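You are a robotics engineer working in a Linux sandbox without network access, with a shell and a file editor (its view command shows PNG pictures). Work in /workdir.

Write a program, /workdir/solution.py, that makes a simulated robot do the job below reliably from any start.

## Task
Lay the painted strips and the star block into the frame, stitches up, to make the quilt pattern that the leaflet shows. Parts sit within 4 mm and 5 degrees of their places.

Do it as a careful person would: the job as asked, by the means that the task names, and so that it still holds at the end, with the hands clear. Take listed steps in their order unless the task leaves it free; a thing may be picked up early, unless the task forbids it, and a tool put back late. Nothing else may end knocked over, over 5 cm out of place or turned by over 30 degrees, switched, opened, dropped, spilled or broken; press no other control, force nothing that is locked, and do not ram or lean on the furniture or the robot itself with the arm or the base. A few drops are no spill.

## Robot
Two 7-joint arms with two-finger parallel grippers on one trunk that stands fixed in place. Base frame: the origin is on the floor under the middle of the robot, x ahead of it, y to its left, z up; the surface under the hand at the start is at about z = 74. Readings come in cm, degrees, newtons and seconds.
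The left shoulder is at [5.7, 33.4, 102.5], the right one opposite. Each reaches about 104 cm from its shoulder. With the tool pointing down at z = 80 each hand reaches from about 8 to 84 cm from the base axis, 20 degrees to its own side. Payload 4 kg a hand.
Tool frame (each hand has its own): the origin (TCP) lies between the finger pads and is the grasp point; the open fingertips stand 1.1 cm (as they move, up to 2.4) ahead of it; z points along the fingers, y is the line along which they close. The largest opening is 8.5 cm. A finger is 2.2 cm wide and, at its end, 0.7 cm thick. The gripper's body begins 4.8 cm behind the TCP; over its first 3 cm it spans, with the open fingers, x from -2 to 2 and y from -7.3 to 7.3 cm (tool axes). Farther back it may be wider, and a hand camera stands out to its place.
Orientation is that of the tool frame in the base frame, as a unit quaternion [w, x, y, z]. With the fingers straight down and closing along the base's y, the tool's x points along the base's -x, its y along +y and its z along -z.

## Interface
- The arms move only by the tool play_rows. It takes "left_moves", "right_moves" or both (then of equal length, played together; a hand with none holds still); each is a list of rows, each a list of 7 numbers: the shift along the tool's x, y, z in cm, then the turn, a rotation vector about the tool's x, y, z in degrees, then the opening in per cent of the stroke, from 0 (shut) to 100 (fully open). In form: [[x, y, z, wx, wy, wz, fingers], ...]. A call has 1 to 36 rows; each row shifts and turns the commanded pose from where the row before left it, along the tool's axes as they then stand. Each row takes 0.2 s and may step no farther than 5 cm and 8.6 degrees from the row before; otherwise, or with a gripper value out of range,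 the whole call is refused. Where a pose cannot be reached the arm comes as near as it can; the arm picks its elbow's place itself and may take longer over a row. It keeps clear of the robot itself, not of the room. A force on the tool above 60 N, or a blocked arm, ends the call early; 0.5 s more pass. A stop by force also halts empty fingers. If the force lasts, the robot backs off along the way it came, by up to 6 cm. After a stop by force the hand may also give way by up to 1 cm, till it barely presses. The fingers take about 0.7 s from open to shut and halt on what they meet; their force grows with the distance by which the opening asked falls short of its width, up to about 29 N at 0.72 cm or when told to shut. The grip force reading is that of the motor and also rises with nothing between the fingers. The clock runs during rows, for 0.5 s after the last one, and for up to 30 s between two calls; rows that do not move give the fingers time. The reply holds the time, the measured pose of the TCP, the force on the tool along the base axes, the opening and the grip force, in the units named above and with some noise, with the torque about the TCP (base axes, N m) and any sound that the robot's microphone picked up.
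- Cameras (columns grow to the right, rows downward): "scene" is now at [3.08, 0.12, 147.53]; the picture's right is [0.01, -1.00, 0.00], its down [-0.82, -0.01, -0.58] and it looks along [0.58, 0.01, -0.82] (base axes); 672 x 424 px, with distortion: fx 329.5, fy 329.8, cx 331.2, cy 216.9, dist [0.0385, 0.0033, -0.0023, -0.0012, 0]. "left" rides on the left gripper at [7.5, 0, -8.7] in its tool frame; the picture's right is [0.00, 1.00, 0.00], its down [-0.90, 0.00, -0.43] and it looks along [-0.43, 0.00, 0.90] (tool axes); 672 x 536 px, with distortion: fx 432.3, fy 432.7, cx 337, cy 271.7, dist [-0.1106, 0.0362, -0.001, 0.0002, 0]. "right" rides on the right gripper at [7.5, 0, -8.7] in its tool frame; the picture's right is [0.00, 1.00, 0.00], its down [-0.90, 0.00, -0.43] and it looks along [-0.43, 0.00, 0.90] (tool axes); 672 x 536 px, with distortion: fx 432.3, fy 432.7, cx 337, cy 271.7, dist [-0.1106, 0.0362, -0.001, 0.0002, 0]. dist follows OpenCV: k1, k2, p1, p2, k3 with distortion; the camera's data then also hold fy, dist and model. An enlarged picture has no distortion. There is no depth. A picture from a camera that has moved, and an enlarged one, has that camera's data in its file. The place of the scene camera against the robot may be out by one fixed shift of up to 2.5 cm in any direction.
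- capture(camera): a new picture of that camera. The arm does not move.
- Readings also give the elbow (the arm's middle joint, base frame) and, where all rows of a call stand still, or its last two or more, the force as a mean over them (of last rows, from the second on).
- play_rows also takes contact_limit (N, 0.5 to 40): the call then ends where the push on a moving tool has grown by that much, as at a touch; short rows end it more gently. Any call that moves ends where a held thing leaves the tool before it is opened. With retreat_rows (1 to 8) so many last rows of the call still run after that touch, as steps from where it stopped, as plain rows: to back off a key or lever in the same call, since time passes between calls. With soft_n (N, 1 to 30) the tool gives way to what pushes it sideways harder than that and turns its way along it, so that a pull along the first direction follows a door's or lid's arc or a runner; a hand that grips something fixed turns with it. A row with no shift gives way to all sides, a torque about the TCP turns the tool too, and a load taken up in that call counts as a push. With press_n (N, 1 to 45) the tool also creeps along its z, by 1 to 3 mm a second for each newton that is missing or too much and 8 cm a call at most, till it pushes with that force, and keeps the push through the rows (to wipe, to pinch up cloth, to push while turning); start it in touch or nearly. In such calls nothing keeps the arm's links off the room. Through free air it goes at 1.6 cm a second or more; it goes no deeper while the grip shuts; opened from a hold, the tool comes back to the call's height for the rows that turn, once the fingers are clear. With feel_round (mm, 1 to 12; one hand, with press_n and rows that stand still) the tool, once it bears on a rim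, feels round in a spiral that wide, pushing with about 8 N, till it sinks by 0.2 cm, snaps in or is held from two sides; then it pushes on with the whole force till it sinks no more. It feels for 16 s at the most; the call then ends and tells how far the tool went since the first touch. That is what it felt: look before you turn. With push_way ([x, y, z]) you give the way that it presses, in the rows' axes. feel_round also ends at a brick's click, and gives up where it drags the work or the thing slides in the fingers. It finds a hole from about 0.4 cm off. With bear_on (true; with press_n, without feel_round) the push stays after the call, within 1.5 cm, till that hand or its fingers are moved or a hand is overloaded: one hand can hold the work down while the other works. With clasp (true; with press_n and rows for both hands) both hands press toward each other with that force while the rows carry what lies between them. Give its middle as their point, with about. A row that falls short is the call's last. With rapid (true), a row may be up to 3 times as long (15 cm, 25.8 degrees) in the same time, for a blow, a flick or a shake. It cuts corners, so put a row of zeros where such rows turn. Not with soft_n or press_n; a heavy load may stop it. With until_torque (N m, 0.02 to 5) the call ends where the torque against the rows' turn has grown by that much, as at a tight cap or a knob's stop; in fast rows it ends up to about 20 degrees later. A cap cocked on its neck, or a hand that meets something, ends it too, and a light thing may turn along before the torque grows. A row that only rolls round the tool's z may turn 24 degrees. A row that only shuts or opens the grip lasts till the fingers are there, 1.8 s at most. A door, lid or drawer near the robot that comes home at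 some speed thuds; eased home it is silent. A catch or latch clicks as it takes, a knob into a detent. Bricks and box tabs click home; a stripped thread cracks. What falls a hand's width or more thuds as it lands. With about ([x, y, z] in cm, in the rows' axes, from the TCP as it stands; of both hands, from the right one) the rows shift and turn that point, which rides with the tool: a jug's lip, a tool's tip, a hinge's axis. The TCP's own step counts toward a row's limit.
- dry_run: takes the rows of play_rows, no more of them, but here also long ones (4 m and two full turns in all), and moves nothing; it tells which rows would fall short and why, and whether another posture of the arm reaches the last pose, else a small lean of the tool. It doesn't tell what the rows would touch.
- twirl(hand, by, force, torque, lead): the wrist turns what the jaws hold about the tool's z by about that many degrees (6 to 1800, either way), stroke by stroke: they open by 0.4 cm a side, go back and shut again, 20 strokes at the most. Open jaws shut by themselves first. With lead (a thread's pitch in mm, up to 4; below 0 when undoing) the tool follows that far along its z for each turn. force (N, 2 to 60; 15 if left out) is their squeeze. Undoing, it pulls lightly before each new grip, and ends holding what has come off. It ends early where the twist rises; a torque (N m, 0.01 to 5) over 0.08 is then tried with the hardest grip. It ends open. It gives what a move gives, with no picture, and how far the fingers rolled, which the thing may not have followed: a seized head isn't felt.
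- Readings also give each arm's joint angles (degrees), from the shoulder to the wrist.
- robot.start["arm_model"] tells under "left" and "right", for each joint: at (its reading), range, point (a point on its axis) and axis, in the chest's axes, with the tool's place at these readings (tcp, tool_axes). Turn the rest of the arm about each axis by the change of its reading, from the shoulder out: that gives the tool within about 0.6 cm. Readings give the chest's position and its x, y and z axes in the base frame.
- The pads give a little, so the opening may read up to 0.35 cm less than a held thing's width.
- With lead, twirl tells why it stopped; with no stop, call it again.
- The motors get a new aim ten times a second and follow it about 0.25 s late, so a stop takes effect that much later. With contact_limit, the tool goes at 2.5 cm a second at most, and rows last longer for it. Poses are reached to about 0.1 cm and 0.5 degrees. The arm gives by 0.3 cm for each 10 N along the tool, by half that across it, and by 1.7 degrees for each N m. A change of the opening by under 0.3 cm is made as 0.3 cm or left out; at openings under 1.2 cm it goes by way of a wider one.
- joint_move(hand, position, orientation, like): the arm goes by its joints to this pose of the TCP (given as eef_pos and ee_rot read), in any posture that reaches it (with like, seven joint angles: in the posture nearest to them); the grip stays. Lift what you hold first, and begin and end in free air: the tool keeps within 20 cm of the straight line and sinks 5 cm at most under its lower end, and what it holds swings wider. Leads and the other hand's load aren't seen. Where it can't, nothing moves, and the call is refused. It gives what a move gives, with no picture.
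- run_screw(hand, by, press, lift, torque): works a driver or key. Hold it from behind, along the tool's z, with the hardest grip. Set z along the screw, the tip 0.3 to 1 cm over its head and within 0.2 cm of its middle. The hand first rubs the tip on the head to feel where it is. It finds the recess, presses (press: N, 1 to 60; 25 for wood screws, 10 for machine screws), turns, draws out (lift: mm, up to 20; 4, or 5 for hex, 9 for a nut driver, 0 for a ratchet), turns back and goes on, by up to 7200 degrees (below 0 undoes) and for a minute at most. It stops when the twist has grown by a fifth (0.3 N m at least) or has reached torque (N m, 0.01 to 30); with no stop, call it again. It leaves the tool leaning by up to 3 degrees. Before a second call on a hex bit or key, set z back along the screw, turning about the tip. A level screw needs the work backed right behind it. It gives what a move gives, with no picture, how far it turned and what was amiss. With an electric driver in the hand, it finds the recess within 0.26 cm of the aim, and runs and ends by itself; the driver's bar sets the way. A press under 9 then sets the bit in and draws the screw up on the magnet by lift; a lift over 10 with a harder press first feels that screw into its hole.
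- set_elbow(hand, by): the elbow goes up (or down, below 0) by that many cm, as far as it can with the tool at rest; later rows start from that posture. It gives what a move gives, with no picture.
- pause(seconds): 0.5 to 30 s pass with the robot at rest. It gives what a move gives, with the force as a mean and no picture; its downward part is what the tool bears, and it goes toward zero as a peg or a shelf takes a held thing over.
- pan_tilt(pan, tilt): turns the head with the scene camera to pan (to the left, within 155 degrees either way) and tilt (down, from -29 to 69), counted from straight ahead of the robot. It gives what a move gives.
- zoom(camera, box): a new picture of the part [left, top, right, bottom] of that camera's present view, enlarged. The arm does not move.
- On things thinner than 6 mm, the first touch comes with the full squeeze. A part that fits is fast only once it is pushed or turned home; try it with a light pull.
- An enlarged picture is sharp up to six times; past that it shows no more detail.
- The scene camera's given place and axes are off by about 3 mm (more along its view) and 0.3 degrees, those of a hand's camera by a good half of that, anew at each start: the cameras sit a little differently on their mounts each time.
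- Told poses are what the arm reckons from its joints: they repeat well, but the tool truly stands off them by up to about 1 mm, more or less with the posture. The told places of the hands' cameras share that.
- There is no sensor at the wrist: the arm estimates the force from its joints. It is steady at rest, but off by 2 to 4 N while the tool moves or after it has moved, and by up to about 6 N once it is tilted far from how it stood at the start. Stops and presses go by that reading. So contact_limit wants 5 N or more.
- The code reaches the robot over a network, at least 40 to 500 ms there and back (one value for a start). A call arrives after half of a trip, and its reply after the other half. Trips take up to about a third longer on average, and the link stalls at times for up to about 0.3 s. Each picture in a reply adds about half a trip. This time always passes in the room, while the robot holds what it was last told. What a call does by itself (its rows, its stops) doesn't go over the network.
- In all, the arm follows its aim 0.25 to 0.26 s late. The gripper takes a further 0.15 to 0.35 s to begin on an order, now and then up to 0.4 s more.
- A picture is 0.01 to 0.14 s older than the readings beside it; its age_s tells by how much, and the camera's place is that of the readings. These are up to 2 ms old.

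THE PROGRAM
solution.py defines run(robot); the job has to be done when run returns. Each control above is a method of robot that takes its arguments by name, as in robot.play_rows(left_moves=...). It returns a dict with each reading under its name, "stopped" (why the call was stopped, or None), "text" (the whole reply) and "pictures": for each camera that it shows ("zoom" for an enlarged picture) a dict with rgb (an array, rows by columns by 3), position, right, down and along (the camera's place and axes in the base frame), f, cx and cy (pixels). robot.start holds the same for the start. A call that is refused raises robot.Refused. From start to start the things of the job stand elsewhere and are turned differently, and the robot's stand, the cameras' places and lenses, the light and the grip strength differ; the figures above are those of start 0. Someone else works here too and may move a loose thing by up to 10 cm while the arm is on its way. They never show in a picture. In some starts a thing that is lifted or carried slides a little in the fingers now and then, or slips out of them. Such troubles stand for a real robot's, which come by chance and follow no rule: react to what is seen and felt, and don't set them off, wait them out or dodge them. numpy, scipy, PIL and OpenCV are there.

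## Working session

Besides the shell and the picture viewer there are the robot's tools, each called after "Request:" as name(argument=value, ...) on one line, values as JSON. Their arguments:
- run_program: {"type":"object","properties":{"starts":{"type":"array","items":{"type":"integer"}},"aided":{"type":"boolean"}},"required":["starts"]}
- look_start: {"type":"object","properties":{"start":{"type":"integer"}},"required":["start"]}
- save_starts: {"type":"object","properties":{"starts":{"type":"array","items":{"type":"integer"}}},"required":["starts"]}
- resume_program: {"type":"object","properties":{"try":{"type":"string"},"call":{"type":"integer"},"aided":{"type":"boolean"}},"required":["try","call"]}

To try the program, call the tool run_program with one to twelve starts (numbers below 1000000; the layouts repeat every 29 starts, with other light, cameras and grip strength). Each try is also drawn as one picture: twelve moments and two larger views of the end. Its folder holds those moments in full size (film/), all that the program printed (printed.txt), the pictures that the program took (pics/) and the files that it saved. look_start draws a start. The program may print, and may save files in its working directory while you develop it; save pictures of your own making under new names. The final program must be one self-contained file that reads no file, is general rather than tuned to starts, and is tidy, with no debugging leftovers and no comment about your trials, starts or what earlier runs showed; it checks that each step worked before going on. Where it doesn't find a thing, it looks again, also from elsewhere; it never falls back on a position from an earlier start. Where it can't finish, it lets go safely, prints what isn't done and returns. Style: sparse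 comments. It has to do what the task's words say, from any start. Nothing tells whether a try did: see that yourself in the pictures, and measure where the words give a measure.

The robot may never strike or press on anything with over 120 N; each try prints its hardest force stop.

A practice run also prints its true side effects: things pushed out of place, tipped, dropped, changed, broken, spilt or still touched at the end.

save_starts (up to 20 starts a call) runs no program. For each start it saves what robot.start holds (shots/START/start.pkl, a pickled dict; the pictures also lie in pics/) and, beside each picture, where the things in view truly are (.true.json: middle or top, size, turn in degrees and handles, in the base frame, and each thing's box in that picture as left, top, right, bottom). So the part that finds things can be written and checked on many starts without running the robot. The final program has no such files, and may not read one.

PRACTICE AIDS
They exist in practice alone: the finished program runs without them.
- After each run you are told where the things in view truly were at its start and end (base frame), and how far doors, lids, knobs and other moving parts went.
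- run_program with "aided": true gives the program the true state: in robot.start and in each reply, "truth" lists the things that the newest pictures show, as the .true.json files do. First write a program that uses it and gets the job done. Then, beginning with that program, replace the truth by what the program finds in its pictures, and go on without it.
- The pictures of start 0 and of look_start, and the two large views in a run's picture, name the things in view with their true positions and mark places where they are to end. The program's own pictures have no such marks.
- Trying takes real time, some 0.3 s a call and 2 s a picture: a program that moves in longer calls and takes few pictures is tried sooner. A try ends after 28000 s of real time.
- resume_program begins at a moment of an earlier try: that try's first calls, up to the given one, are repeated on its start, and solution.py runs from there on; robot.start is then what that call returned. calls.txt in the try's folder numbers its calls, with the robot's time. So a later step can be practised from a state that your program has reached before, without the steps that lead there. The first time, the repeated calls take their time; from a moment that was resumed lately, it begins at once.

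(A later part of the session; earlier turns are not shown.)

View /tmp/a.png

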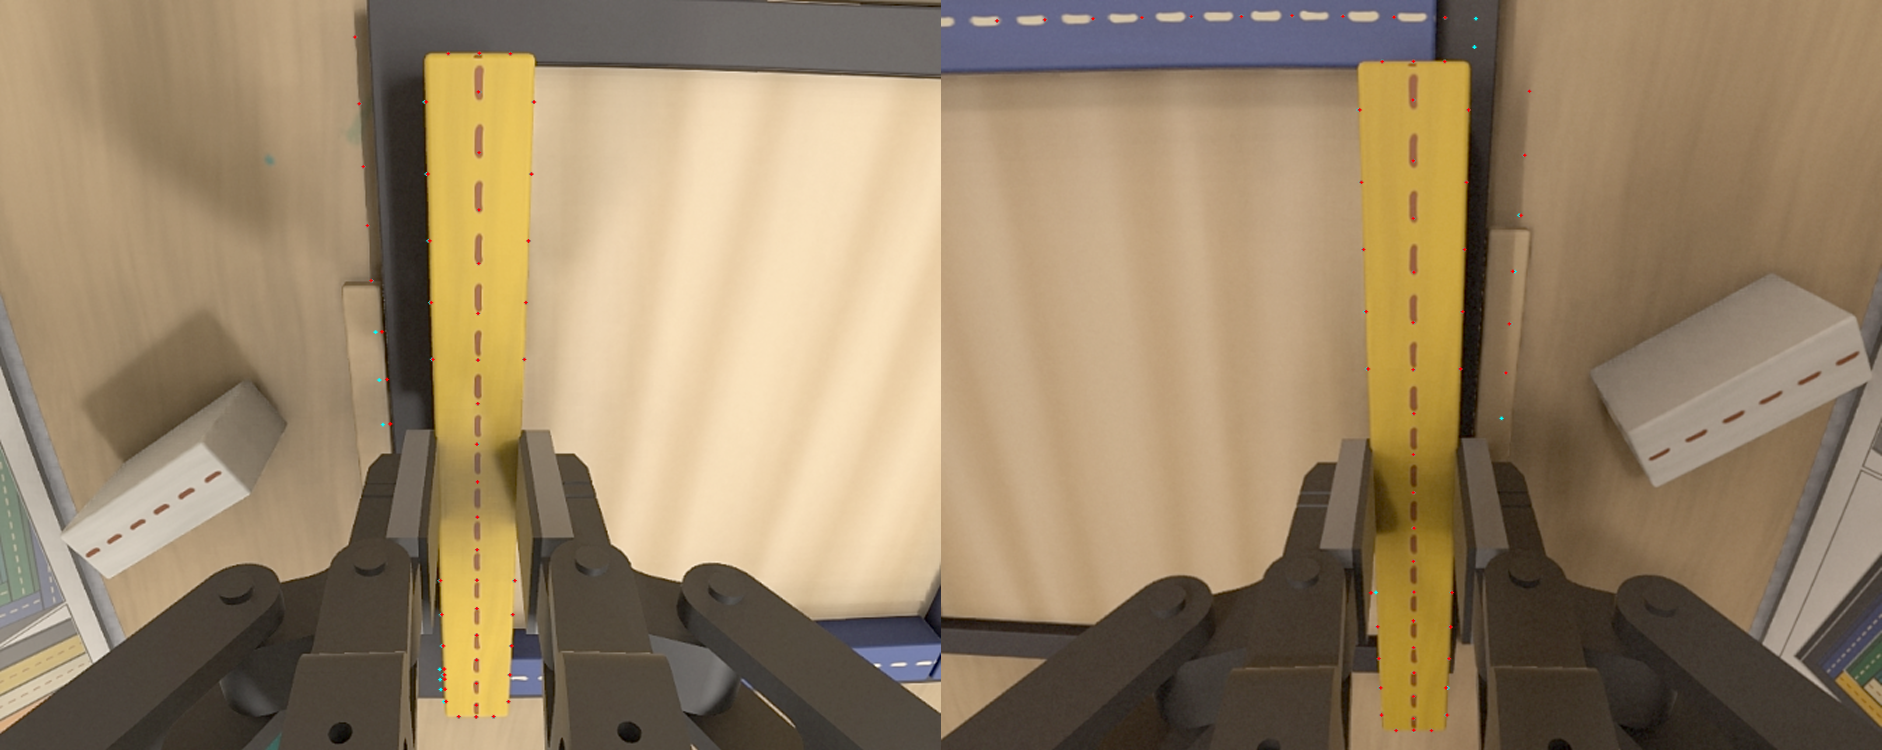

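```bash
cd /workdir && ls && ls src dev runs && wc -l src/*.py && cat src/a_geometry.py src/b_vision.py
```

```text
dev
pics
runs
shots
solution.py
src
start0
dev:
ba.py
build.sh
col.py
core.py
dev_mont.py
frames.pkl
m1.py
mk.sh
plib.py
show.py
sv.py
t_c.py
t_cast.py
t_fix.py
t_loc.py
t_plan.py
t_sur.py
t_tr.py
t_w.py
util.py
x_log.py
x_probe.py

runs:
003_start0
004_start0
005_start0
006_start0
007_start0
007_start1
007_start12
007_start18
007_start21
007_start24
007_start5
007_start7
008_start0

src:
a_geometry.py
b_vision.py
c_locate.py
d_arm.py
e_bench.py
f_plan.py
g_job.py
  160 src/a_geometry.py
  330 src/b_vision.py
  166 src/c_locate.py
  125 src/d_arm.py
  141 src/e_bench.py
  156 src/f_plan.py
  401 src/g_job.py
 1479 total
"""Lays the wooden quilt block into its frame. Lengths are in cm, angles in degrees, poses are 4 x 4 matrices."""
import functools
import itertools

import cv2
import numpy as np
from scipy.spatial.transform import Rotation

UP = np.array([0.0, 0.0, 1.0])
HANDS = ("left", "right")
SIDE = {"left": 1, "right": -1}

CELL = 1.8
PLAY = 0.04
FRAME_INNER, FRAME_OUTER, FRAME_PANEL, FRAME_RIM, FRAME_BASE = 9.1, 10.25, 8.96, 0.5, 0.9
BOARD, TABLE_GUESS = 0.9, 74.0
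LEAST_SCORE = 0.55
GRIP_DEPTH, SIDE_GAP, APPROACH = 0.72, 0.16, 4.0

# Paints as log(red / green), log(blue / green) against neutral grey, with the spread of each.
PAINT = {
    "blue": (-0.15, 0.50, 0.12, 0.16), "yellow": (0.25, -1.40, 0.09, 0.38), "green": (-0.62, -0.36, 0.20, 0.13),
    "cream": (0.06, -0.25, 0.04, 0.06), "teal": (-0.84, 0.02, 0.25, 0.13), "orange": (0.62, -1.20, 0.11, 0.33),
    "brown": (0.56, -0.38, 0.13, 0.16), "white": (0.00, -0.04, 0.06, 0.06), "red": (1.20, -0.35, 0.25, 0.25),
}
BRIGHTNESS = {"brown": (-1.6, 0.15), "cream": (-0.25, 1.0), "white": (-0.2, 1.0)}
PALE = ("cream", "white")
WOOD = (0.17, -0.32, 0.07, 0.09)


class Trouble(Exception):
    """A step did not work out."""


def unit(v):
    return v / np.linalg.norm(v, axis=-1, keepdims=True)


def wrap(angle, period=360.0):
    return (angle + period / 2) % period - period / 2


def rigid(position=(0, 0, 0), rotation=None):
    pose = np.eye(4)
    pose[:3, 3] = position
    if rotation is not None:
        pose[:3, :3] = rotation
    return pose


def spin(x=0.0, y=0.0, z=0.0):
    return rigid(rotation=Rotation.from_rotvec([x, y, z], degrees=True).as_matrix())


def inverse(pose):
    return rigid(-pose[:3, :3].T @ pose[:3, 3], pose[:3, :3].T)


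def carry(pose, points):
    return np.asarray(points, float) @ pose[:3, :3].T + pose[:3, 3]


def shifted(pose, by):
    return rigid(by) @ pose


def twist(start, end):
    """Shift and rotation vector from one pose to another, in the axes of the first."""
    step = inverse(start) @ end
    return np.r_[step[:3, 3], Rotation.from_matrix(step[:3, :3]).as_rotvec(degrees=True)]


def stepped(pose, step):
    return pose @ rigid(step[:3]) @ spin(*step[3:])


def as_step_of(mover, pose):
    """The matrix that turns a small step of `mover` into the step of a pose that rides on it."""
    ride = inverse(mover) @ pose
    return np.array([twist(ride, stepped(np.eye(4), step) @ ride) for step in np.eye(6) * 0.01]).T / 0.01


def levelled(pose):
    """The pose with its most upright axis made plumb."""
    axis = pose[:3, np.abs(pose[2, :3]).argmax()]
    turn = Rotation.align_vectors([UP], [axis * np.sign(axis[2])])[0]
    return rigid(pose[:3, 3], turn.as_matrix() @ pose[:3, :3])


def heading(vector):
    return np.degrees(np.arctan2(vector[1], vector[0]))


class Box:
    def __init__(self, size, pose=None):
        self.half = np.array(size, float) / 2
        self.pose = pose

    def at(self, pose):
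        return Box(2 * self.half, pose)

    def corners(self):
        return carry(self.pose, np.array(list(itertools.product((-1, 1), repeat=3))) * self.half)

    def skin(self, spacing):
        axes = [np.linspace(-h, h, int(np.ceil(2 * h / spacing)) + 1) for h in self.half]
        grid = np.stack(np.meshgrid(*axes), -1).reshape(-1, 3)
        return carry(self.pose, grid[(np.abs(grid) > self.half - 1e-6).any(1)])

    def distance(self, points):
        over = np.abs(carry(inverse(self.pose), points)) - self.half
        return np.linalg.norm(np.maximum(over, 0), axis=-1) + np.minimum(over.max(-1), 0)

    def hides(self, eye, points, margin=0.0):
        local = inverse(self.pose)
        origin = carry(local, eye)
        way = carry(local, points) - origin + 1e-9
        a, b = (-self.half - margin - origin) / way, (self.half + margin - origin) / way
        enter, leave = np.minimum(a, b).max(-1), np.maximum(a, b).min(-1)
        return (enter < leave) & (leave > 0) & (enter < 1)


class Part(Box):
    """A strip or the block: x runs along it and z leaves its stitched face."""

    def __init__(self, name, paint, cells, height):
        spans = (cells[1] - cells[0], cells[3] - cells[2])
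        super().__init__((max(spans) * CELL - PLAY, min(spans) * CELL - PLAY, height))
        self.name, self.paint, self.cells = name, paint, cells
        self.marked = False

    def face_up(self):
        return self.pose[2, 2] > 0.7


def log_cabin():
    """The parts in the leaflet's order, with their cells as (left, right, bottom, top) on its 10 x 10 grid."""
    parts = []
    for ring, (dark, light) in enumerate((("blue", "yellow"), ("green", "cream"), ("teal", "orange"), ("brown", "white"))):
        lo, hi, height = ring, 10 - ring, 1.3 + 0.7 * ring
        parts += [Part(f"long {dark} strip", dark, (lo, hi, lo, lo + 1), height),
                  Part(f"short {dark} strip", dark, (lo, lo + 1, lo + 1, hi), height),
                  Part(f"long {light} strip", light, (lo + 1, hi, hi - 1, hi), height),
                  Part(f"short {light} strip", light, (hi - 1, hi, lo + 1, hi - 1), height)]
    return parts + [Part("star block", "red", (4, 6, 4, 6), 4.1)]


def fingertip(gap):
    """How far the fingertips stand ahead of the TCP at this opening."""
    return 2.41 - 0.94 * (5.701 - np.sqrt(5.715 ** 2 - (gap / 2 - 0.5) ** 2))


def finger_boxes(gap):
    tip, boxes = fingertip(gap), []
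    for side in (-1, 1):
        for width, inner, outer, front, back in ((2.2, 0, 0.7, 0, 3.8), (1.5, 0.6, 1.35, 0.85, 3.8), (2.8, 0, 1.6, 3.5, 4.6),
                                                 (2.8, 0, 3.3, 4.1, 5.4), (3.9, 0, 4.3, 5.2, 7.2)):
            middle = (0, side * (gap + inner + outer) / 2, tip - (front + back) / 2)
            boxes.append(Box((width, outer - inner, back - front), rigid(middle)))
    return boxes


def lookup(image, uv):
    flat = uv.reshape(-1, 2).astype(np.float32)
    count = len(flat)
    padded = np.resize(flat, (count // 1024 + 1, 1024, 2))
    values = cv2.remap(image, padded, None, cv2.INTER_LINEAR, borderMode=cv2.BORDER_REPLICATE)
    return values.reshape(-1, *image.shape[2:])[:count].reshape(*uv.shape[:-1], *image.shape[2:])


def chroma(rgb):
    log = np.log(rgb + 8.0)
    return np.stack([log[..., 0] - log[..., 1], log[..., 2] - log[..., 1], log.max(-1)], -1)


def colour_cast(picture):
    """The tint of the largest near-neutral bright area, which is the table top."""
    tint = chroma(cv2.blur(picture["rgb"].astype(np.float32), (5, 5)))[::3, ::3].reshape(-1, 3)
    tint = tint[tint[:, 2] > np.median(tint[:, 2]) - 0.1]
    centre = np.array([0.05, -0.04])
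    for radius in (0.18, 0.1, 0.05, 0.03):
        near = np.linalg.norm(tint[:, :2] - centre, axis=1) < radius
        if near.any():
            centre = np.median(tint[near, :2], axis=0)
    return centre


def resembles(tint, colour):
    a, b, spread_a, spread_b = colour
    far = ((tint[..., 0] - a) / spread_a) ** 2 + ((tint[..., 1] - b) / spread_b) ** 2
    return (1 / (1 + (far / 3) ** 3)).astype(np.float32)


def told_pose(picture):
    axes = np.stack([picture["right"], picture["down"], picture["along"]], 1)
    return rigid(picture["position"], Rotation.from_matrix(axes).as_matrix())


class View:
    """A picture with its camera. `mount` corrects the told camera pose; `tool` and `gap` place the fingers in it."""

    def __init__(self, picture, cast, mount, tool=None, gap=None):
        self.told = told_pose(picture)
        self.pose, self.tool = self.told @ mount, tool
        self.focal = np.array([picture["f"], picture.get("fy", picture["f"])])
        self.centre = np.array([picture["cx"], picture["cy"]])
        self.lens = np.array(picture.get("dist", np.zeros(5)), float)
        self.rgb = picture["rgb"].astype(np.float32)
        self.smooth = cv2.GaussianBlur(self.rgb, (0, 0), 0.7)
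        self.tint = chroma(self.smooth) - np.r_[cast, 0].astype(np.float32)
        self.free = np.zeros(self.rgb.shape[:2], np.float32)
        self.free[2:-2, 2:-2] = 1
        self.paints = {}
        if tool is not None:
            for box in finger_boxes(gap):
                self.blank(self.free, Box(2 * box.half + (0.2, 0.08, 0.1), tool @ box.pose))
        self.tint[..., 2] -= np.percentile(self.tint[..., 2][self.free > 0], 60)

    @property
    def eye(self):
        return self.pose[:3, 3]

    def project(self, points):
        local = carry(inverse(self.pose), points)
        depth = np.maximum(local[..., 2], 0.05)
        x, y = local[..., 0] / depth, local[..., 1] / depth
        k1, k2, p1, p2, _ = self.lens
        r2 = np.minimum(x * x + y * y, 2.5)
        scale = 1 + k1 * r2 + k2 * r2 * r2
        bent = np.stack([x * scale + 2 * p1 * x * y + p2 * (r2 + 2 * x * x),
                         y * scale + 2 * p2 * x * y + p1 * (r2 + 2 * y * y)], -1)
        return np.clip(bent * self.focal + self.centre, -5000, 5000)

    def rays(self, uv):
        matrix = np.array([[self.focal[0], 0, self.centre[0]], [0, self.focal[1], self.centre[1]], [0, 0, 1]])
        flat = cv2.undistortPoints(np.asarray(uv, float).reshape(-1, 1, 2), matrix, self.lens).reshape(-1, 2)
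        return unit(np.c_[flat, np.ones(len(flat))] @ self.pose[:3, :3].T)

    def blank(self, image, box):
        outline = cv2.convexHull(self.project(box.skin(2.0)).round().astype(np.int32))
        cv2.fillConvexPoly(image, outline, 0)

    def shows(self, points):
        return lookup(self.free, self.project(points)) > 0.99

    def paint(self, name):
        """How much each pixel looks like this paint, 0 to 1."""
        if name not in self.paints:
            light = self.tint[..., 2]
            low, high = BRIGHTNESS.get(name, (-3.0, 3.0))
            like = resembles(self.tint, PAINT[name]) * np.clip(np.minimum(light - low, high - light) / 0.15 + 0.5, 0, 1)
            if name == "white":
                small = cv2.resize(np.where(self.free > 0, light, 1), None, fx=0.125, fy=0.125, interpolation=cv2.INTER_AREA)
                size = int(0.125 * self.focal[0] * 6.0 / max(self.eye[2] - TABLE_GUESS - 4, 8)) | 1
                around = cv2.morphologyEx(small, cv2.MORPH_OPEN, cv2.getStructuringElement(cv2.MORPH_ELLIPSE, (size, size)))
                like *= np.clip((light - cv2.resize(around, light.shape[::-1]) - 0.05) / 0.1, 0, 1)
            self.paints[name] = like.astype(np.float32)
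        return self.paints[name]


class Edges:
    """Sample points on the edges of a box, each with the normals of the two faces that meet there."""

    def __init__(self, half, spacing, most):
        rows = []
        for k in range(3):
            i, j = (k + 1) % 3, (k + 2) % 3
            count = int(np.clip(round(2 * half[k] / spacing), 3, most))
            run = 2 * half[k] - 0.3
            for si, sj, step in itertools.product((-1, 1), (-1, 1), range(count)):
                one, two, along = si * np.eye(3)[i], sj * np.eye(3)[j], np.eye(3)[k]
                point = one * half[i] + two * half[j] + along * run * ((step + 0.5) / count - 0.5)
                rows.append(np.r_[point, one, two, along * run / count, np.sqrt(2 * half[k]) / count])
        rows = np.array(rows)
        self.point, self.one, self.two, self.run, self.weight = rows[:, :3], rows[:, 3:6], rows[:, 6:9], rows[:, 9:12], rows[:, 12]

    def seen_from(self, eye):
        """How squarely each of the two faces is seen, and the direction across the edge from the first to the second."""
        sight = eye[..., None, :] - self.point
        one, two = (sight * self.one).sum(-1), (sight * self.two).sum(-1)
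        norm = np.hypot(one, two)
        one, two = one / norm, two / norm
        return one, two, one[..., None] * self.two - two[..., None] * self.one


def agreement(part, edges, views, rotations, positions, blur):
    """For many poses at once: how well the outline and the paint of the part agree with the views, 0 to 1."""
    total, weight = np.zeros(len(positions)), np.full(len(positions), 1.0)
    for view in views:
        one, two, across = edges.seen_from(np.einsum("nji,nj->ni", rotations, view.eye - positions))
        reach = max(blur, 1.6 * np.linalg.norm(view.eye - positions[0]) / view.focal[0])
        local = edges.point + np.stack([-across, across]) * reach
        uv = view.project(local @ rotations.transpose(0, 2, 1) + positions[:, None])
        colour, like = lookup(view.smooth, uv), lookup(view.paint(part.paint), uv)
        contrast = np.linalg.norm(colour[0] - colour[1], axis=-1) / (colour.mean((0, 3)) + 25)
        first, second = one > 0, two > 0
        counted = (first | second) * (lookup(view.free, uv).min(0) > 0.99) * edges.weight
        if part.paint in PALE:
            first, second = first & (rotations[:, 2] @ edges.one.T > 0.6), second & (rotations[:, 2] @ edges.two.T > 0.6)
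        painted = np.where(first & second, like.mean(0), (like[0] - like[1]) * (1.0 * first - second))
        sharp = np.minimum(contrast / 0.3, 1)
        total += (counted * np.where(first | second, 0.6 * painted + 0.4 * sharp, 0.8 * sharp)).sum(1)
        weight += counted.sum(1)
    return total / weight


def search_pose(part, views, pose, spread, rng, rounds=6):
    """Random search round a pose; the spread is that of a step in the part's axes."""
    edges, first = Edges(part.half, 1.5, 6), np.array(spread, float) + 1e-6
    mean, scale = np.zeros(6), first
    for blur in np.geomspace(0.45, 0.1, rounds):
        tries = mean + rng.standard_normal((110, 6)) * scale
        tries[0] = mean
        rotations = pose[:3, :3] @ Rotation.from_rotvec(tries[:, 3:], degrees=True).as_matrix()
        positions = carry(pose, tries[:, :3])
        score = agreement(part, edges, views, rotations, positions, blur) - 0.002 * ((tries / first) ** 2).sum(1)
        best = np.argsort(-score)[:10]
        mean, scale = tries[best[:5]].mean(0), 0.75 * tries[best].std(0) + 0.25 * scale
    return rigid(positions[best[0]], rotations[best[0]])


def trace(view, points, runs, across, reach, hidden=(), ridge=False):
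    """Finds the edge (or line of stitches) near each short piece of line. Returns its offset, a weight and what is in view."""
    pixel = np.linalg.norm(points - view.eye, axis=1) / view.focal[0]
    span = max(reach, 2 * pixel.mean())
    flank = 0.2 if ridge else pixel.mean()
    steps = np.arange(-span - 2 * flank, span + 2 * flank, pixel.mean() / 2)
    lines = points[:, None] + runs[:, None] * np.linspace(-0.45, 0.45, 7)[:, None]
    uv = view.project(lines[:, :, None] + across[:, None, None] * steps[:, None])
    seen = (lookup(view.free, view.project(lines)) > 0.99).all(1)
    for box in hidden:
        seen &= ~box.hides(view.eye, lines[:, ::3], 0.03).any(1)
    profile = lookup(view.smooth if pixel.mean() < 0.03 else view.rgb, uv).mean(1)
    usable = lookup(view.free, uv[:, 3]) > 0.99
    k = int(round(2 * flank / pixel.mean()))
    before, after = np.roll(profile, k, 1), np.roll(profile, -k, 1)
    if ridge:
        response = np.linalg.norm(profile - (before + after) / 2, axis=2) - 0.5 * np.linalg.norm(before - after, axis=2)
        response = cv2.GaussianBlur(response, (0, 0), max(0.1 / pixel.mean(), 1), sigmaY=0.01)
    else:
        response = np.linalg.norm(before - after, axis=2)
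    strength = response / (profile.mean(2).mean(1, keepdims=True) + 25)
    peak = (response >= np.roll(response, 1, 1)) & (response >= np.roll(response, -1, 1)) & (np.abs(steps) <= span) & usable
    best = (peak * np.sqrt(np.clip(strength, 0, 0.6)) * np.exp(-0.7 * (steps / span) ** 2)).argmax(1)
    rows, near = np.arange(len(best))[:, None], np.clip(best[:, None] + np.arange(-3, 4), 0, len(steps) - 1)
    mass = np.maximum(response[rows, near] - 0.6 * response[rows, best[:, None]], 0) + 1e-9
    clear = np.clip((strength[rows[:, 0], best] - 0.05) / 0.15, 0, 1) * peak[rows[:, 0], best]
    return (mass * steps[near]).sum(1) / mass.sum(1), clear * seen / pixel, seen


def outline_lines(part, stitched=True, top_only=False):
    """Returns a function that lists the lines of the part that an eye, in the part's axes, can see."""
    edges = Edges(part.half, 0.6, 14)
    length = 2 * part.half[0] - 0.2
    count = int(length / 0.9) if part.paint != "red" and stitched else 0
    seam = np.array([(length * ((i + 0.5) / count - 0.5), 0, part.half[2]) for i in range(count)]).reshape(-1, 3)

    def lines(eye):
        one, two, across = edges.seen_from(eye)
        depth = np.abs(np.stack([edges.two, edges.one]) @ part.half) * 2
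        narrow = np.stack([one, two]) * depth < 0.12
        keep = ((one > 0) | (two > 0)) & ~((one > 0) & (two > 0) & narrow.any(0))
        if top_only:
            keep &= edges.point[:, 2] > part.half[2] - 1e-6
        rounding = 0.05 * (np.abs(one) + np.abs(two) - 1) * ((one > 0) * 1.0 - (two > 0))
        found = [((edges.point - across * rounding[:, None])[keep], edges.run[keep], across[keep], False)]
        if count and unit(eye - seam[count // 2])[2] > 0.35:
            runs = np.tile([length / count, 0, 0], (count, 1))
            found.append((seam, runs, unit(np.cross(eye - seam, runs)), True))
        return found
    return lines


def frame_lines(bare=range(4)):
    """Lines of the frame, whose origin is the middle of its floor; inner ones only on the bare sides."""
    def lines(eye):
        points, runs = [], []
        for k in range(4):
            out, along = spin(z=90 * k)[:3, :2].T
            rims = [(FRAME_OUTER, FRAME_RIM)] if eye @ out < FRAME_OUTER - 0.3 else []
            if k in bare and eye @ out < FRAME_INNER - 2:
                rims.append((FRAME_PANEL, 0))
            elif k in bare and eye @ out > FRAME_INNER + 1:
                rims.append((FRAME_INNER, FRAME_RIM))
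            for half, z in rims:
                points += [out * half + along * t + UP * z for t in np.linspace(0.8 - half, half - 0.8, 16)]
                runs += [along] * 16
        points, runs = np.array(points), np.array(runs)
        return [(points, runs, unit(np.cross(eye - points, runs)), False)]
    return lines


def constraints(view, lines, pose, reach, hidden=()):
    """Rows that tie a step of the pose to where its lines are found, the offsets, their weights and the count in view."""
    rotation, found, in_view = pose[:3, :3], [], 0
    for points, runs, across, ridge in lines(carry(inverse(pose), view.eye)):
        offset, weight, seen = trace(view, carry(pose, points), runs @ rotation.T, across @ rotation.T, reach, hidden, ridge)
        rows = np.c_[across, np.radians(np.cross(points, across)), offset, weight * (2 if ridge else 1)]
        found.append(rows[weight > 0])
        in_view += seen.sum()
    found = np.vstack(found)
    return found[:, :6], found[:, 6], found[:, 7], in_view


def solve(rows, offset, weight, prior, spread, reach):
    """Robust least squares for a step that is drawn toward `prior` by its spread."""
    step, stiff = np.zeros(rows.shape[1]), 1 / np.asarray(spread, float) ** 2
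    for width in np.geomspace(max(reach, 0.04), max(reach / 4, 0.03), 5):
        trust = weight ** 2 / (1 + ((offset - rows @ step) / width) ** 2) ** 2
        step = np.linalg.solve((rows.T * trust) @ rows + np.diag(stiff), (rows.T * trust) @ offset + stiff * prior)
    return step


def fit_pose(views, lines, pose, spread, reaches=(0.3, 0.15, 0.08), hidden=(), prior=None):
    """Fits a pose to the lines in the views. Returns it with the share of the lines that lie where they should."""
    prior = pose if prior is None else prior
    for reach in reaches:
        rows, offset, weight, counts = zip(*(constraints(view, lines, pose, reach, hidden) for view in views))
        rows, offset, weight = np.vstack(rows), np.concatenate(offset), np.concatenate(weight)
        step = solve(rows, offset, weight, twist(pose, prior), spread, reach)
        pose = stepped(pose, step)
    pixel = np.mean([np.linalg.norm(view.eye - pose[:3, 3]) / view.focal[0] for view in views])
    good = (np.abs(offset - rows @ step) < 0.03 + pixel) & (weight * pixel > 0.2)
    return pose, good.sum() / (sum(counts) + 3)


def mark_strength(part, views, pose, normal, hidden=()):
    """How clearly the face with this normal shows stitches or the star; None if no view sees it."""
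    axis, strengths = np.abs(normal).argmax(), []
    across = np.eye(3)[1 if axis != 1 else 2]
    for view in views:
        middle = normal * part.half
        if unit(carry(inverse(pose), view.eye) - middle) @ normal < 0.22:
            continue
        if part.paint == "red":
            along = np.cross(normal, across)
            points = carry(pose, [middle + a * along + b * across for a in (-0.3, 0, 0.3) for b in (-0.3, 0, 0.3)])
            value = 1.0 * (lookup(view.tint, view.project(points))[:, 0] < 0.6)
        else:
            along = np.arange(0.25 - part.half[0], part.half[0] - 0.25, 0.06)[:, None] * np.eye(3)[0]
            points = carry(pose, middle + along)
            sideways = np.linspace(-0.42, 0.42, 15)[:, None] * (pose[:3, :3] @ across)
            light = lookup(view.tint, view.project(points[:, None] + sideways))[..., 2]
            light -= np.median(light[:, [0, 1, 2, -3, -2, -1]], axis=1, keepdims=True)
            dashes = light[:, 3:-3] * (-1 if part.paint in PALE + ("yellow", "orange") else 1)
            value = np.clip((dashes.max(1) - 0.07) / 0.08, 0, 1)
            value = 2.5 * np.abs(value - value[np.arange(len(value)) - 7])
        seen = view.shows(points)
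        for box in hidden:
            seen &= ~box.hides(view.eye, points)
        if seen.mean() > 0.25:
            strengths.append(min(value[seen].mean(), 1.0))
    return max(strengths, default=None)


def plan_map(view, image, z, area, cell):
    """The image as seen from straight above, on the level z; rows run along x and columns along y."""
    x, y = np.meshgrid(np.arange(area[0], area[1], cell), np.arange(area[2], area[3], cell), indexing="ij")
    points = np.dstack([x, y, np.full_like(x, z)])
    return lookup(image, view.project(points)), points


def seeds(part, views, levels, area, known, count):
    """Places and headings where the views show a patch of the part's paint and size on one of these levels."""
    cell, layers, likes = 0.3, [], []
    for view in views:
        free = view.free.copy()
        for box in known:
            view.blank(free, box)
        layers.append(np.dstack([view.paint(part.paint) * free, free]))
    for z in levels:
        maps, points = zip(*(plan_map(view, layer, z, area, cell) for view, layer in zip(views, layers)))
        total = np.sum(maps, 0)
        likes.append(total[..., 0] / (total[..., 1] + 0.3))
    reach = int(part.half[0] / cell) + 7
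    x, y = np.mgrid[-reach:reach + 1, -reach:reach + 1] * cell
    yaws, scores = np.arange(0, 180, 7.5 if part.half[0] > 4 else 15), []
    for yaw in np.radians(yaws):
        over = np.maximum(np.abs(x * np.cos(yaw) + y * np.sin(yaw)) - part.half[0],
                          np.abs(y * np.cos(yaw) - x * np.sin(yaw)) - part.half[1])
        inside, ring = over < 0, (over > 0.7) & (over < 1.6)
        kernel = (inside / inside.sum() - 0.9 * ring / ring.sum()).astype(np.float32)
        scores.append(np.max([cv2.filter2D(like, -1, kernel, borderType=cv2.BORDER_CONSTANT) for like in likes], 0))
    best, turn, points, found = np.max(scores, 0), np.argmax(scores, 0), points[0], []
    least = max(0.12, 0.3 * best.max())
    while len(found) < count and best.max() > least:
        spot = np.unravel_index(best.argmax(), best.shape)
        found.append(rigid(points[spot]) @ spin(z=yaws[turn[spot]]))
        best[part.at(found[-1]).distance(points) < 1.0 + 0.15 * part.half[0]] = 0
    return found
```

```bash
cd /workdir && cat src/c_locate.py src/d_arm.py
```

```text
def lying(part, pose, level):
    """The pose raised or lowered till the part's lowest corner is on this level."""
    return shifted(pose, UP * (level - part.at(pose).corners()[:, 2].min()))


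def spread_of(pose, sideways, up, yaw, tilt):
    """The spread of a step in the part's own axes, from one given for the room's."""
    upright = np.arange(3) == np.abs(pose[2, :3]).argmax()
    return np.r_[np.where(upright, up, sideways), np.where(upright, yaw, tilt)]


def likeness(part, views, pose):
    return agreement(part, Edges(part.half, 0.8, 12), views, pose[None, :3, :3], pose[None, :3, 3], 0.1)[0]


def judge(part, views, pose, hidden=()):
    """Polishes a pose and turns its z toward the mark. Returns (score, pose, whether the mark was seen)."""
    pose, support = fit_pose(views, outline_lines(part, stitched=False), pose, spread_of(pose, 0.5, 0.25, 5, 3), hidden=hidden)
    marks = [mark_strength(part, views, pose, sign * UP, hidden) for sign in (1, -1)]
    front, back = (0.2 if mark is None else mark for mark in marks)
    if back > front or (back == front and pose[2, 2] < 0):
        pose = pose @ spin(x=180)
    return 0.6 * likeness(part, views, pose) + 0.4 * support + 0.15 * (max(front, back) - 0.5), pose, max(front, back) > 0.4


def identify(part, views, seed, levels, rng, hidden=()):
    """The best of the ways in which the part can lie near the seed: on the first level, or propped on things."""
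    shapes = [np.eye(4), spin(x=90)]
    if part.half[0] < 3:
        shapes += [spin(y=90), spin(z=90) @ spin(x=90)]
    results, yaw = [], np.clip(40 / part.half[0], 6, 25)
    for shape, level in itertools.product(shapes, levels):
        pose = lying(part, seed @ shape, level)
        if level == levels[0]:
            spread = spread_of(pose, 0.7, 0.3, yaw, 4) * (1, 1, 1, 0, 1, 1)
            results.append(judge(part, views, search_pose(part, views, pose, spread, rng), hidden))
        else:
            results.append(judge(part, views, search_pose(part, views, pose, spread_of(pose, 0.8, 0.7, yaw, 12), rng, 10), hidden))
    return max(results, key=lambda result: result[0])


def find_frame(view, z, area):
    """Where the view shows a dark square ring round a light floor, or None."""
    cell = 0.3
    dark, points = plan_map(view, (view.tint[..., 2] < -0.8) * view.free, z + FRAME_RIM, area, cell)
    x, y = np.mgrid[-52:53, -52:53] * cell
    found = []
    for yaw in range(-45, 45, 3):
        c, s = np.cos(np.radians(yaw)), np.sin(np.radians(yaw))
        out = np.maximum(np.abs(x * c + y * s), np.abs(y * c - x * s))
        ring, inside = (out > FRAME_INNER) & (out < FRAME_OUTER), (out > FRAME_INNER - 3) & (out < FRAME_INNER - 1)
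        score = cv2.filter2D(dark, -1, (ring / ring.sum() - inside / inside.sum()).astype(np.float32))
        spot = np.unravel_index(score.argmax(), score.shape)
        found.append((score[spot], rigid(points[spot] - UP * FRAME_RIM) @ spin(z=yaw)))
    score, pose = max(found, key=lambda result: result[0])
    return pose if score > 0.4 else None


def calibrate(views, frame, floor):
    """Fits the frame and the camera's mount to views from several sides, given the level of the frame's floor."""
    mount = np.eye(4)
    for reach in (0.8, 0.5, 0.3, 0.15, 0.08, 0.08):
        blocks = []
        for view in views:
            rows, offset, weight, _ = constraints(view, frame_lines(), frame, reach)
            blocks.append(np.c_[rows, -rows @ as_step_of(view.pose, frame), offset, 0.25 * weight])
        block = np.vstack(blocks)
        level = rigid((*frame[:2, 3], floor)) @ spin(z=heading(frame[:3, 0]))
        step = solve(block[:, :12], block[:, 12], block[:, 13], np.r_[twist(frame, level), twist(mount, np.eye(4))],
                     (2, 2, 0.005, 0.02, 0.02, 5, 0.2, 0.2, 0.2, 0.12, 0.12, 0.12), reach)
        frame, mount = stepped(frame, step[:6]), stepped(mount, step[6:])
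        for view in views:
            view.pose = view.told @ mount
    return frame, mount


def coloured_area(views, frame, cell):
    """A map of where the surface round the frame is coloured rather than grey, with the point of each cell."""
    total, (x, y, z) = 0, frame[:3, 3]
    for view in views:
        coloured = (np.linalg.norm(view.tint[..., :2], axis=2) > 0.19) * view.free
        layers, points = plan_map(view, np.dstack([coloured, view.free]), z - FRAME_BASE, (x - 35, x + 35, y - 70, y + 70), cell)
        total = total + layers
    return total[..., 0] / (total[..., 1] + 1e-3) > 0.5, points


def find_board(views, frame):
    """The board: the wooden rectangle round the frame."""
    wood, points = coloured_area(views, frame, 0.25)
    local = carry(inverse(frame), points)[..., :2]
    bounds = np.array([[-FRAME_OUTER, FRAME_OUTER]] * 2)
    for axis, end in itertools.product((0, 1, 0), (0, 1)):
        across, outward = local[..., 1 - axis], local[..., axis] * (2 * end - 1)
        band = (across > bounds[1 - axis, 0]) & (across < bounds[1 - axis, 1]) & (outward > FRAME_OUTER)
        order = np.argsort(outward[band])
        bounds[axis, end] = outward[band][order][np.cumsum(wood[band][order] - 0.7).argmax()] * (2 * end - 1)
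    return Box((*np.diff(bounds)[:, 0], BOARD), frame @ rigid((*bounds.mean(1), -FRAME_BASE - BOARD / 2)))


def find_clutter(views, frame, board):
    """Boxes for bulky things beside the board."""
    coloured, points = coloured_area(views, frame, 0.5)
    disc = cv2.getStructuringElement(cv2.MORPH_ELLIPSE, (19, 19))
    bulky = cv2.morphologyEx((coloured & (board.distance(points) > 2)).astype(np.uint8), cv2.MORPH_OPEN, disc)
    count, labels = cv2.connectedComponents(bulky)
    blobs = [points[labels == k] for k in range(1, count)]
    return [Box(np.ptp(blob, axis=0) + UP * 12, rigid((blob.min(0) + blob.max(0)) / 2)) for blob in blobs]


def matched_points(views):
    """Points in the room, from features that two views share."""
    sift, features, found = cv2.SIFT_create(900), [], [np.zeros((0, 3))]
    for view in views:
        keys, words = sift.detectAndCompute(view.rgb.mean(2).astype(np.uint8), view.free.astype(np.uint8))
        if len(keys) > 2:
            features.append((view.eye, view.rays([key.pt for key in keys]), words))
    for (eye_a, rays_a, words_a), (eye_b, rays_b, words_b) in itertools.combinations(features, 2):
        matches = cv2.BFMatcher().knnMatch(words_a, words_b, 2)
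        pairs = np.array([(m.queryIdx, m.trainIdx) for m, n in matches if m.distance < 0.8 * n.distance], int).reshape(-1, 2)
        a, b = rays_a[pairs[:, 0]], rays_b[pairs[:, 1]]
        normal = np.cross(a, b)
        square = (normal ** 2).sum(1) + 1e-9
        range_a, range_b = ((np.cross(eye_b - eye_a, ray) * normal).sum(1) / square for ray in (b, a))
        on_a, on_b = eye_a + a * range_a[:, None], eye_b + b * range_b[:, None]
        good = (square > 0.03) & (range_a > 5) & (range_b > 5) & (np.linalg.norm(on_a - on_b, axis=1) < 0.3)
        found.append((on_a + on_b)[good] / 2)
    return np.vstack(found)


def find_leaflet(views, board, rng):
    """A list with a box for the upright printed sheet and what lies behind it; empty if none is seen."""
    points = matched_points(views)
    points = points[(points[:, 2] > board.pose[2, 3] + 1) & (board.distance(points) < 45)]
    best = points[:0]
    for _ in range(600 * (len(points) > 20)):
        a, b, c = points[rng.choice(len(points), 3, replace=False)]
        normal = unit(np.cross(b - a, c - a) + 1e-9)
        near = points[np.abs((points - a) @ normal) < 0.35]
        if abs(normal[2]) < 0.7 and len(near) > len(best):
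            best = near
    if len(best) < 20:
        return []
    middle = best.mean(0)
    normal = np.linalg.svd(best - middle, full_matrices=False)[2][2]
    normal *= np.sign(normal @ (middle - board.pose[:3, 3]))
    side = unit(np.cross(UP, normal))
    face = rigid(middle, np.stack([normal, side, np.cross(normal, side)], 1))
    local = carry(inverse(face), best)
    across = local[(np.linalg.norm(local[:, None] - local, axis=2) < 4).sum(1) > 2, 1]
    foot = (board.pose[2, 3] - middle[2]) / face[2, 2]
    low, high = np.array([0, across.min() - 2, foot]), np.array([12, across.max() + 2, foot + 45])
    return [Box(high - low, face @ rigid((low + high) / 2))]


def best_views(views, box, count):
    """A few views that show the box well, from different sides."""
    middle, chosen = box.pose[:3, 3], []
    worth = np.array([view.shows(box.skin(1.0)).mean() ** 2 / np.linalg.norm(view.eye - middle) for view in views])
    sights = unit(np.array([view.eye for view in views]) - middle)
    least = 0.1 * worth.max()
    while len(chosen) < count and worth.max() > least:
        chosen.append(views[worth.argmax()])
        worth = worth * np.minimum(np.linalg.norm(sights - sights[worth.argmax()], axis=1) / 0.6, 1)
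    return chosen


CAMERA = rigid((7.5, 0.0, -8.7)) @ spin(y=-25.5) @ spin(z=90)
SHOULDER = {hand: np.array([6.0, 33.0 * SIDE[hand], 102.5]) for hand in HANDS}
WRIST_BACK, REACH, STROKE = 30.95, (26.0, 73.0), 8.5


def pointing_down(position, yaw, lean=(0.0, 0.0)):
    """A tool pose whose x (the camera's side) has this heading, then leaned by a level rotation vector."""
    return rigid(position) @ spin(*lean) @ spin(z=yaw) @ spin(x=180)


def looking(eye, target, yaw):
    """The tool pose that puts the hand camera at the eye, facing the target, with the top of its picture toward yaw."""
    along = unit(target - eye)
    right = unit(np.cross(along, spin(z=yaw)[:3, 0]))
    return rigid(eye, np.stack([right, np.cross(along, right), along], 1)) @ inverse(CAMERA)


def backed(pose, by):
    return pose @ rigid((0, 0, -by))


def lean_of(pose):
    return np.degrees(np.arccos(np.clip(-pose[2, 2], -1, 1)))


def wrist(pose):
    return backed(pose, WRIST_BACK)[:3, 3]


def stretch(hand, pose):
    return np.linalg.norm(wrist(pose) - SHOULDER[hand])


def attitude(hand, pose, near=25.0):
    """Lean, heading and wrist roll of a tool pose; the heading is unwrapped so that the roll stays in its range."""
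    lean = unit(np.cross(-UP, pose[:3, 2]) + 1e-12) * lean_of(pose)
    outward = heading(wrist(pose) - SHOULDER[hand])
    roll = near + wrap(SIDE[hand] * (outward - heading((spin(*-lean) @ pose)[:3, 0])) - near)
    return lean[:2], outward - SIDE[hand] * roll, roll


def in_reach(hand, pose, spare=0.0):
    return REACH[0] < stretch(hand, pose) < REACH[1] - spare and -135 < attitude(hand, pose)[2] < 180


def leaned_in(hand, pose, pivot):
    """The pose swung about a point, toward the shoulder or away from it, till the arm can hold it."""
    axis = unit(np.cross(UP, SHOULDER[hand] - pivot))
    for angle in sorted(range(-30, 60, 3), key=abs):
        swung = rigid(pivot) @ spin(*axis * angle) @ rigid(-pivot) @ pose
        if REACH[0] + 2 < stretch(hand, swung) < REACH[1] - 1:
            return swung
    return pose


class Arm:
    """One arm with its camera. `part` is what it holds, at the pose `hold` in the tool's axes."""

    def __init__(self, robot, hand):
        self.robot, self.hand = robot, hand
        self.opening, self.part, self.hold, self.width = 100.0, None, None, None
        self.read(robot.start)
        picture = robot.start["pictures"][hand]
        self.cast, self.mount = colour_cast(picture), np.eye(4)
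        self.tool_in_camera = inverse(told_pose(picture)) @ self.pose

    def read(self, reply):
        w, x, y, z = reply[f"{self.hand}_ee_rot"]
        self.pose = rigid(reply[f"{self.hand}_eef_pos"], Rotation.from_quat([x, y, z, w]).as_matrix())
        self.gap = reply[f"{self.hand}_finger_gap"]
        self.joints = reply[f"{self.hand}_joint angles"]

    def route(self, goals, speed=4.5):
        """Poses, one for each row, that lead through the goals and ease in and out."""
        poses, start = [], self.pose
        lean, yaw, _ = attitude(self.hand, start, self.joints[6] + 15)
        for goal in goals:
            goal_lean, goal_yaw, _ = attitude(self.hand, goal)
            turn = abs(goal_yaw - yaw) + np.linalg.norm(goal_lean - lean)
            count = int(np.ceil(1.25 * max(np.linalg.norm(goal[:3, 3] - start[:3, 3]) / speed, turn / 8.2, 0.1)))
            for t in np.arange(1, count + 1) / count:
                t -= 0.25 * np.sin(2 * np.pi * t) / (2 * np.pi)
                poses.append(pointing_down(start[:3, 3] + t * (goal[:3, 3] - start[:3, 3]), yaw + t * (goal_yaw - yaw),
                                           lean + t * (goal_lean - lean)))
            start, lean, yaw = goal, goal_lean, goal_yaw
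        return poses

    def move(self, *goals, speed=4.5, rest=1, gap=None, **options):
        """Goes through the goals; returns why the arm was stopped, if it was."""
        if gap is not None:
            self.opening = float(np.clip(100 * gap / STROKE, 0, 100))
        poses = [self.pose] + self.route(goals, speed)
        steps = [twist(a, b) for a, b in zip(poses, poses[1:])] + [np.zeros(6)] * rest
        rows = [[*map(float, step), self.opening] for step in steps]
        for first in range(0, len(rows), 36):
            reply = self.robot.play_rows(**{f"{self.hand}_moves": rows[first:first + 36]}, **options)
            self.read(reply)
            if reply["stopped"]:
                return reply["stopped"]
        return None

    def go(self, *goals, **options):
        stopped = self.move(*goals, **options)
        if stopped:
            raise Trouble(f"the {self.hand} arm {stopped}")

    def grip(self, gap):
        self.move(gap=gap, rest=3)

    def trim(self, goal, tolerance=0.04, tries=3):
        """Small moves till the measured pose is on the goal."""
        for _ in range(tries):
            error = twist(self.pose, goal)
            if np.abs(error[:2]).max() < tolerance and abs(error[2]) < 2 * tolerance and np.abs(error[3:]).max() < 0.45:
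                break
            self.go(stepped(goal, np.r_[0, 0, 0, -np.clip(error[3:], -0.12, 0.12)]), speed=1.0)

    def look(self, balance=False):
        picture = self.robot.capture(camera=self.hand)["pictures"][self.hand]
        if balance:
            self.cast = colour_cast(picture)
        self.pose = told_pose(picture) @ self.tool_in_camera
        return View(picture, self.cast, self.mount, self.pose, self.gap)
```

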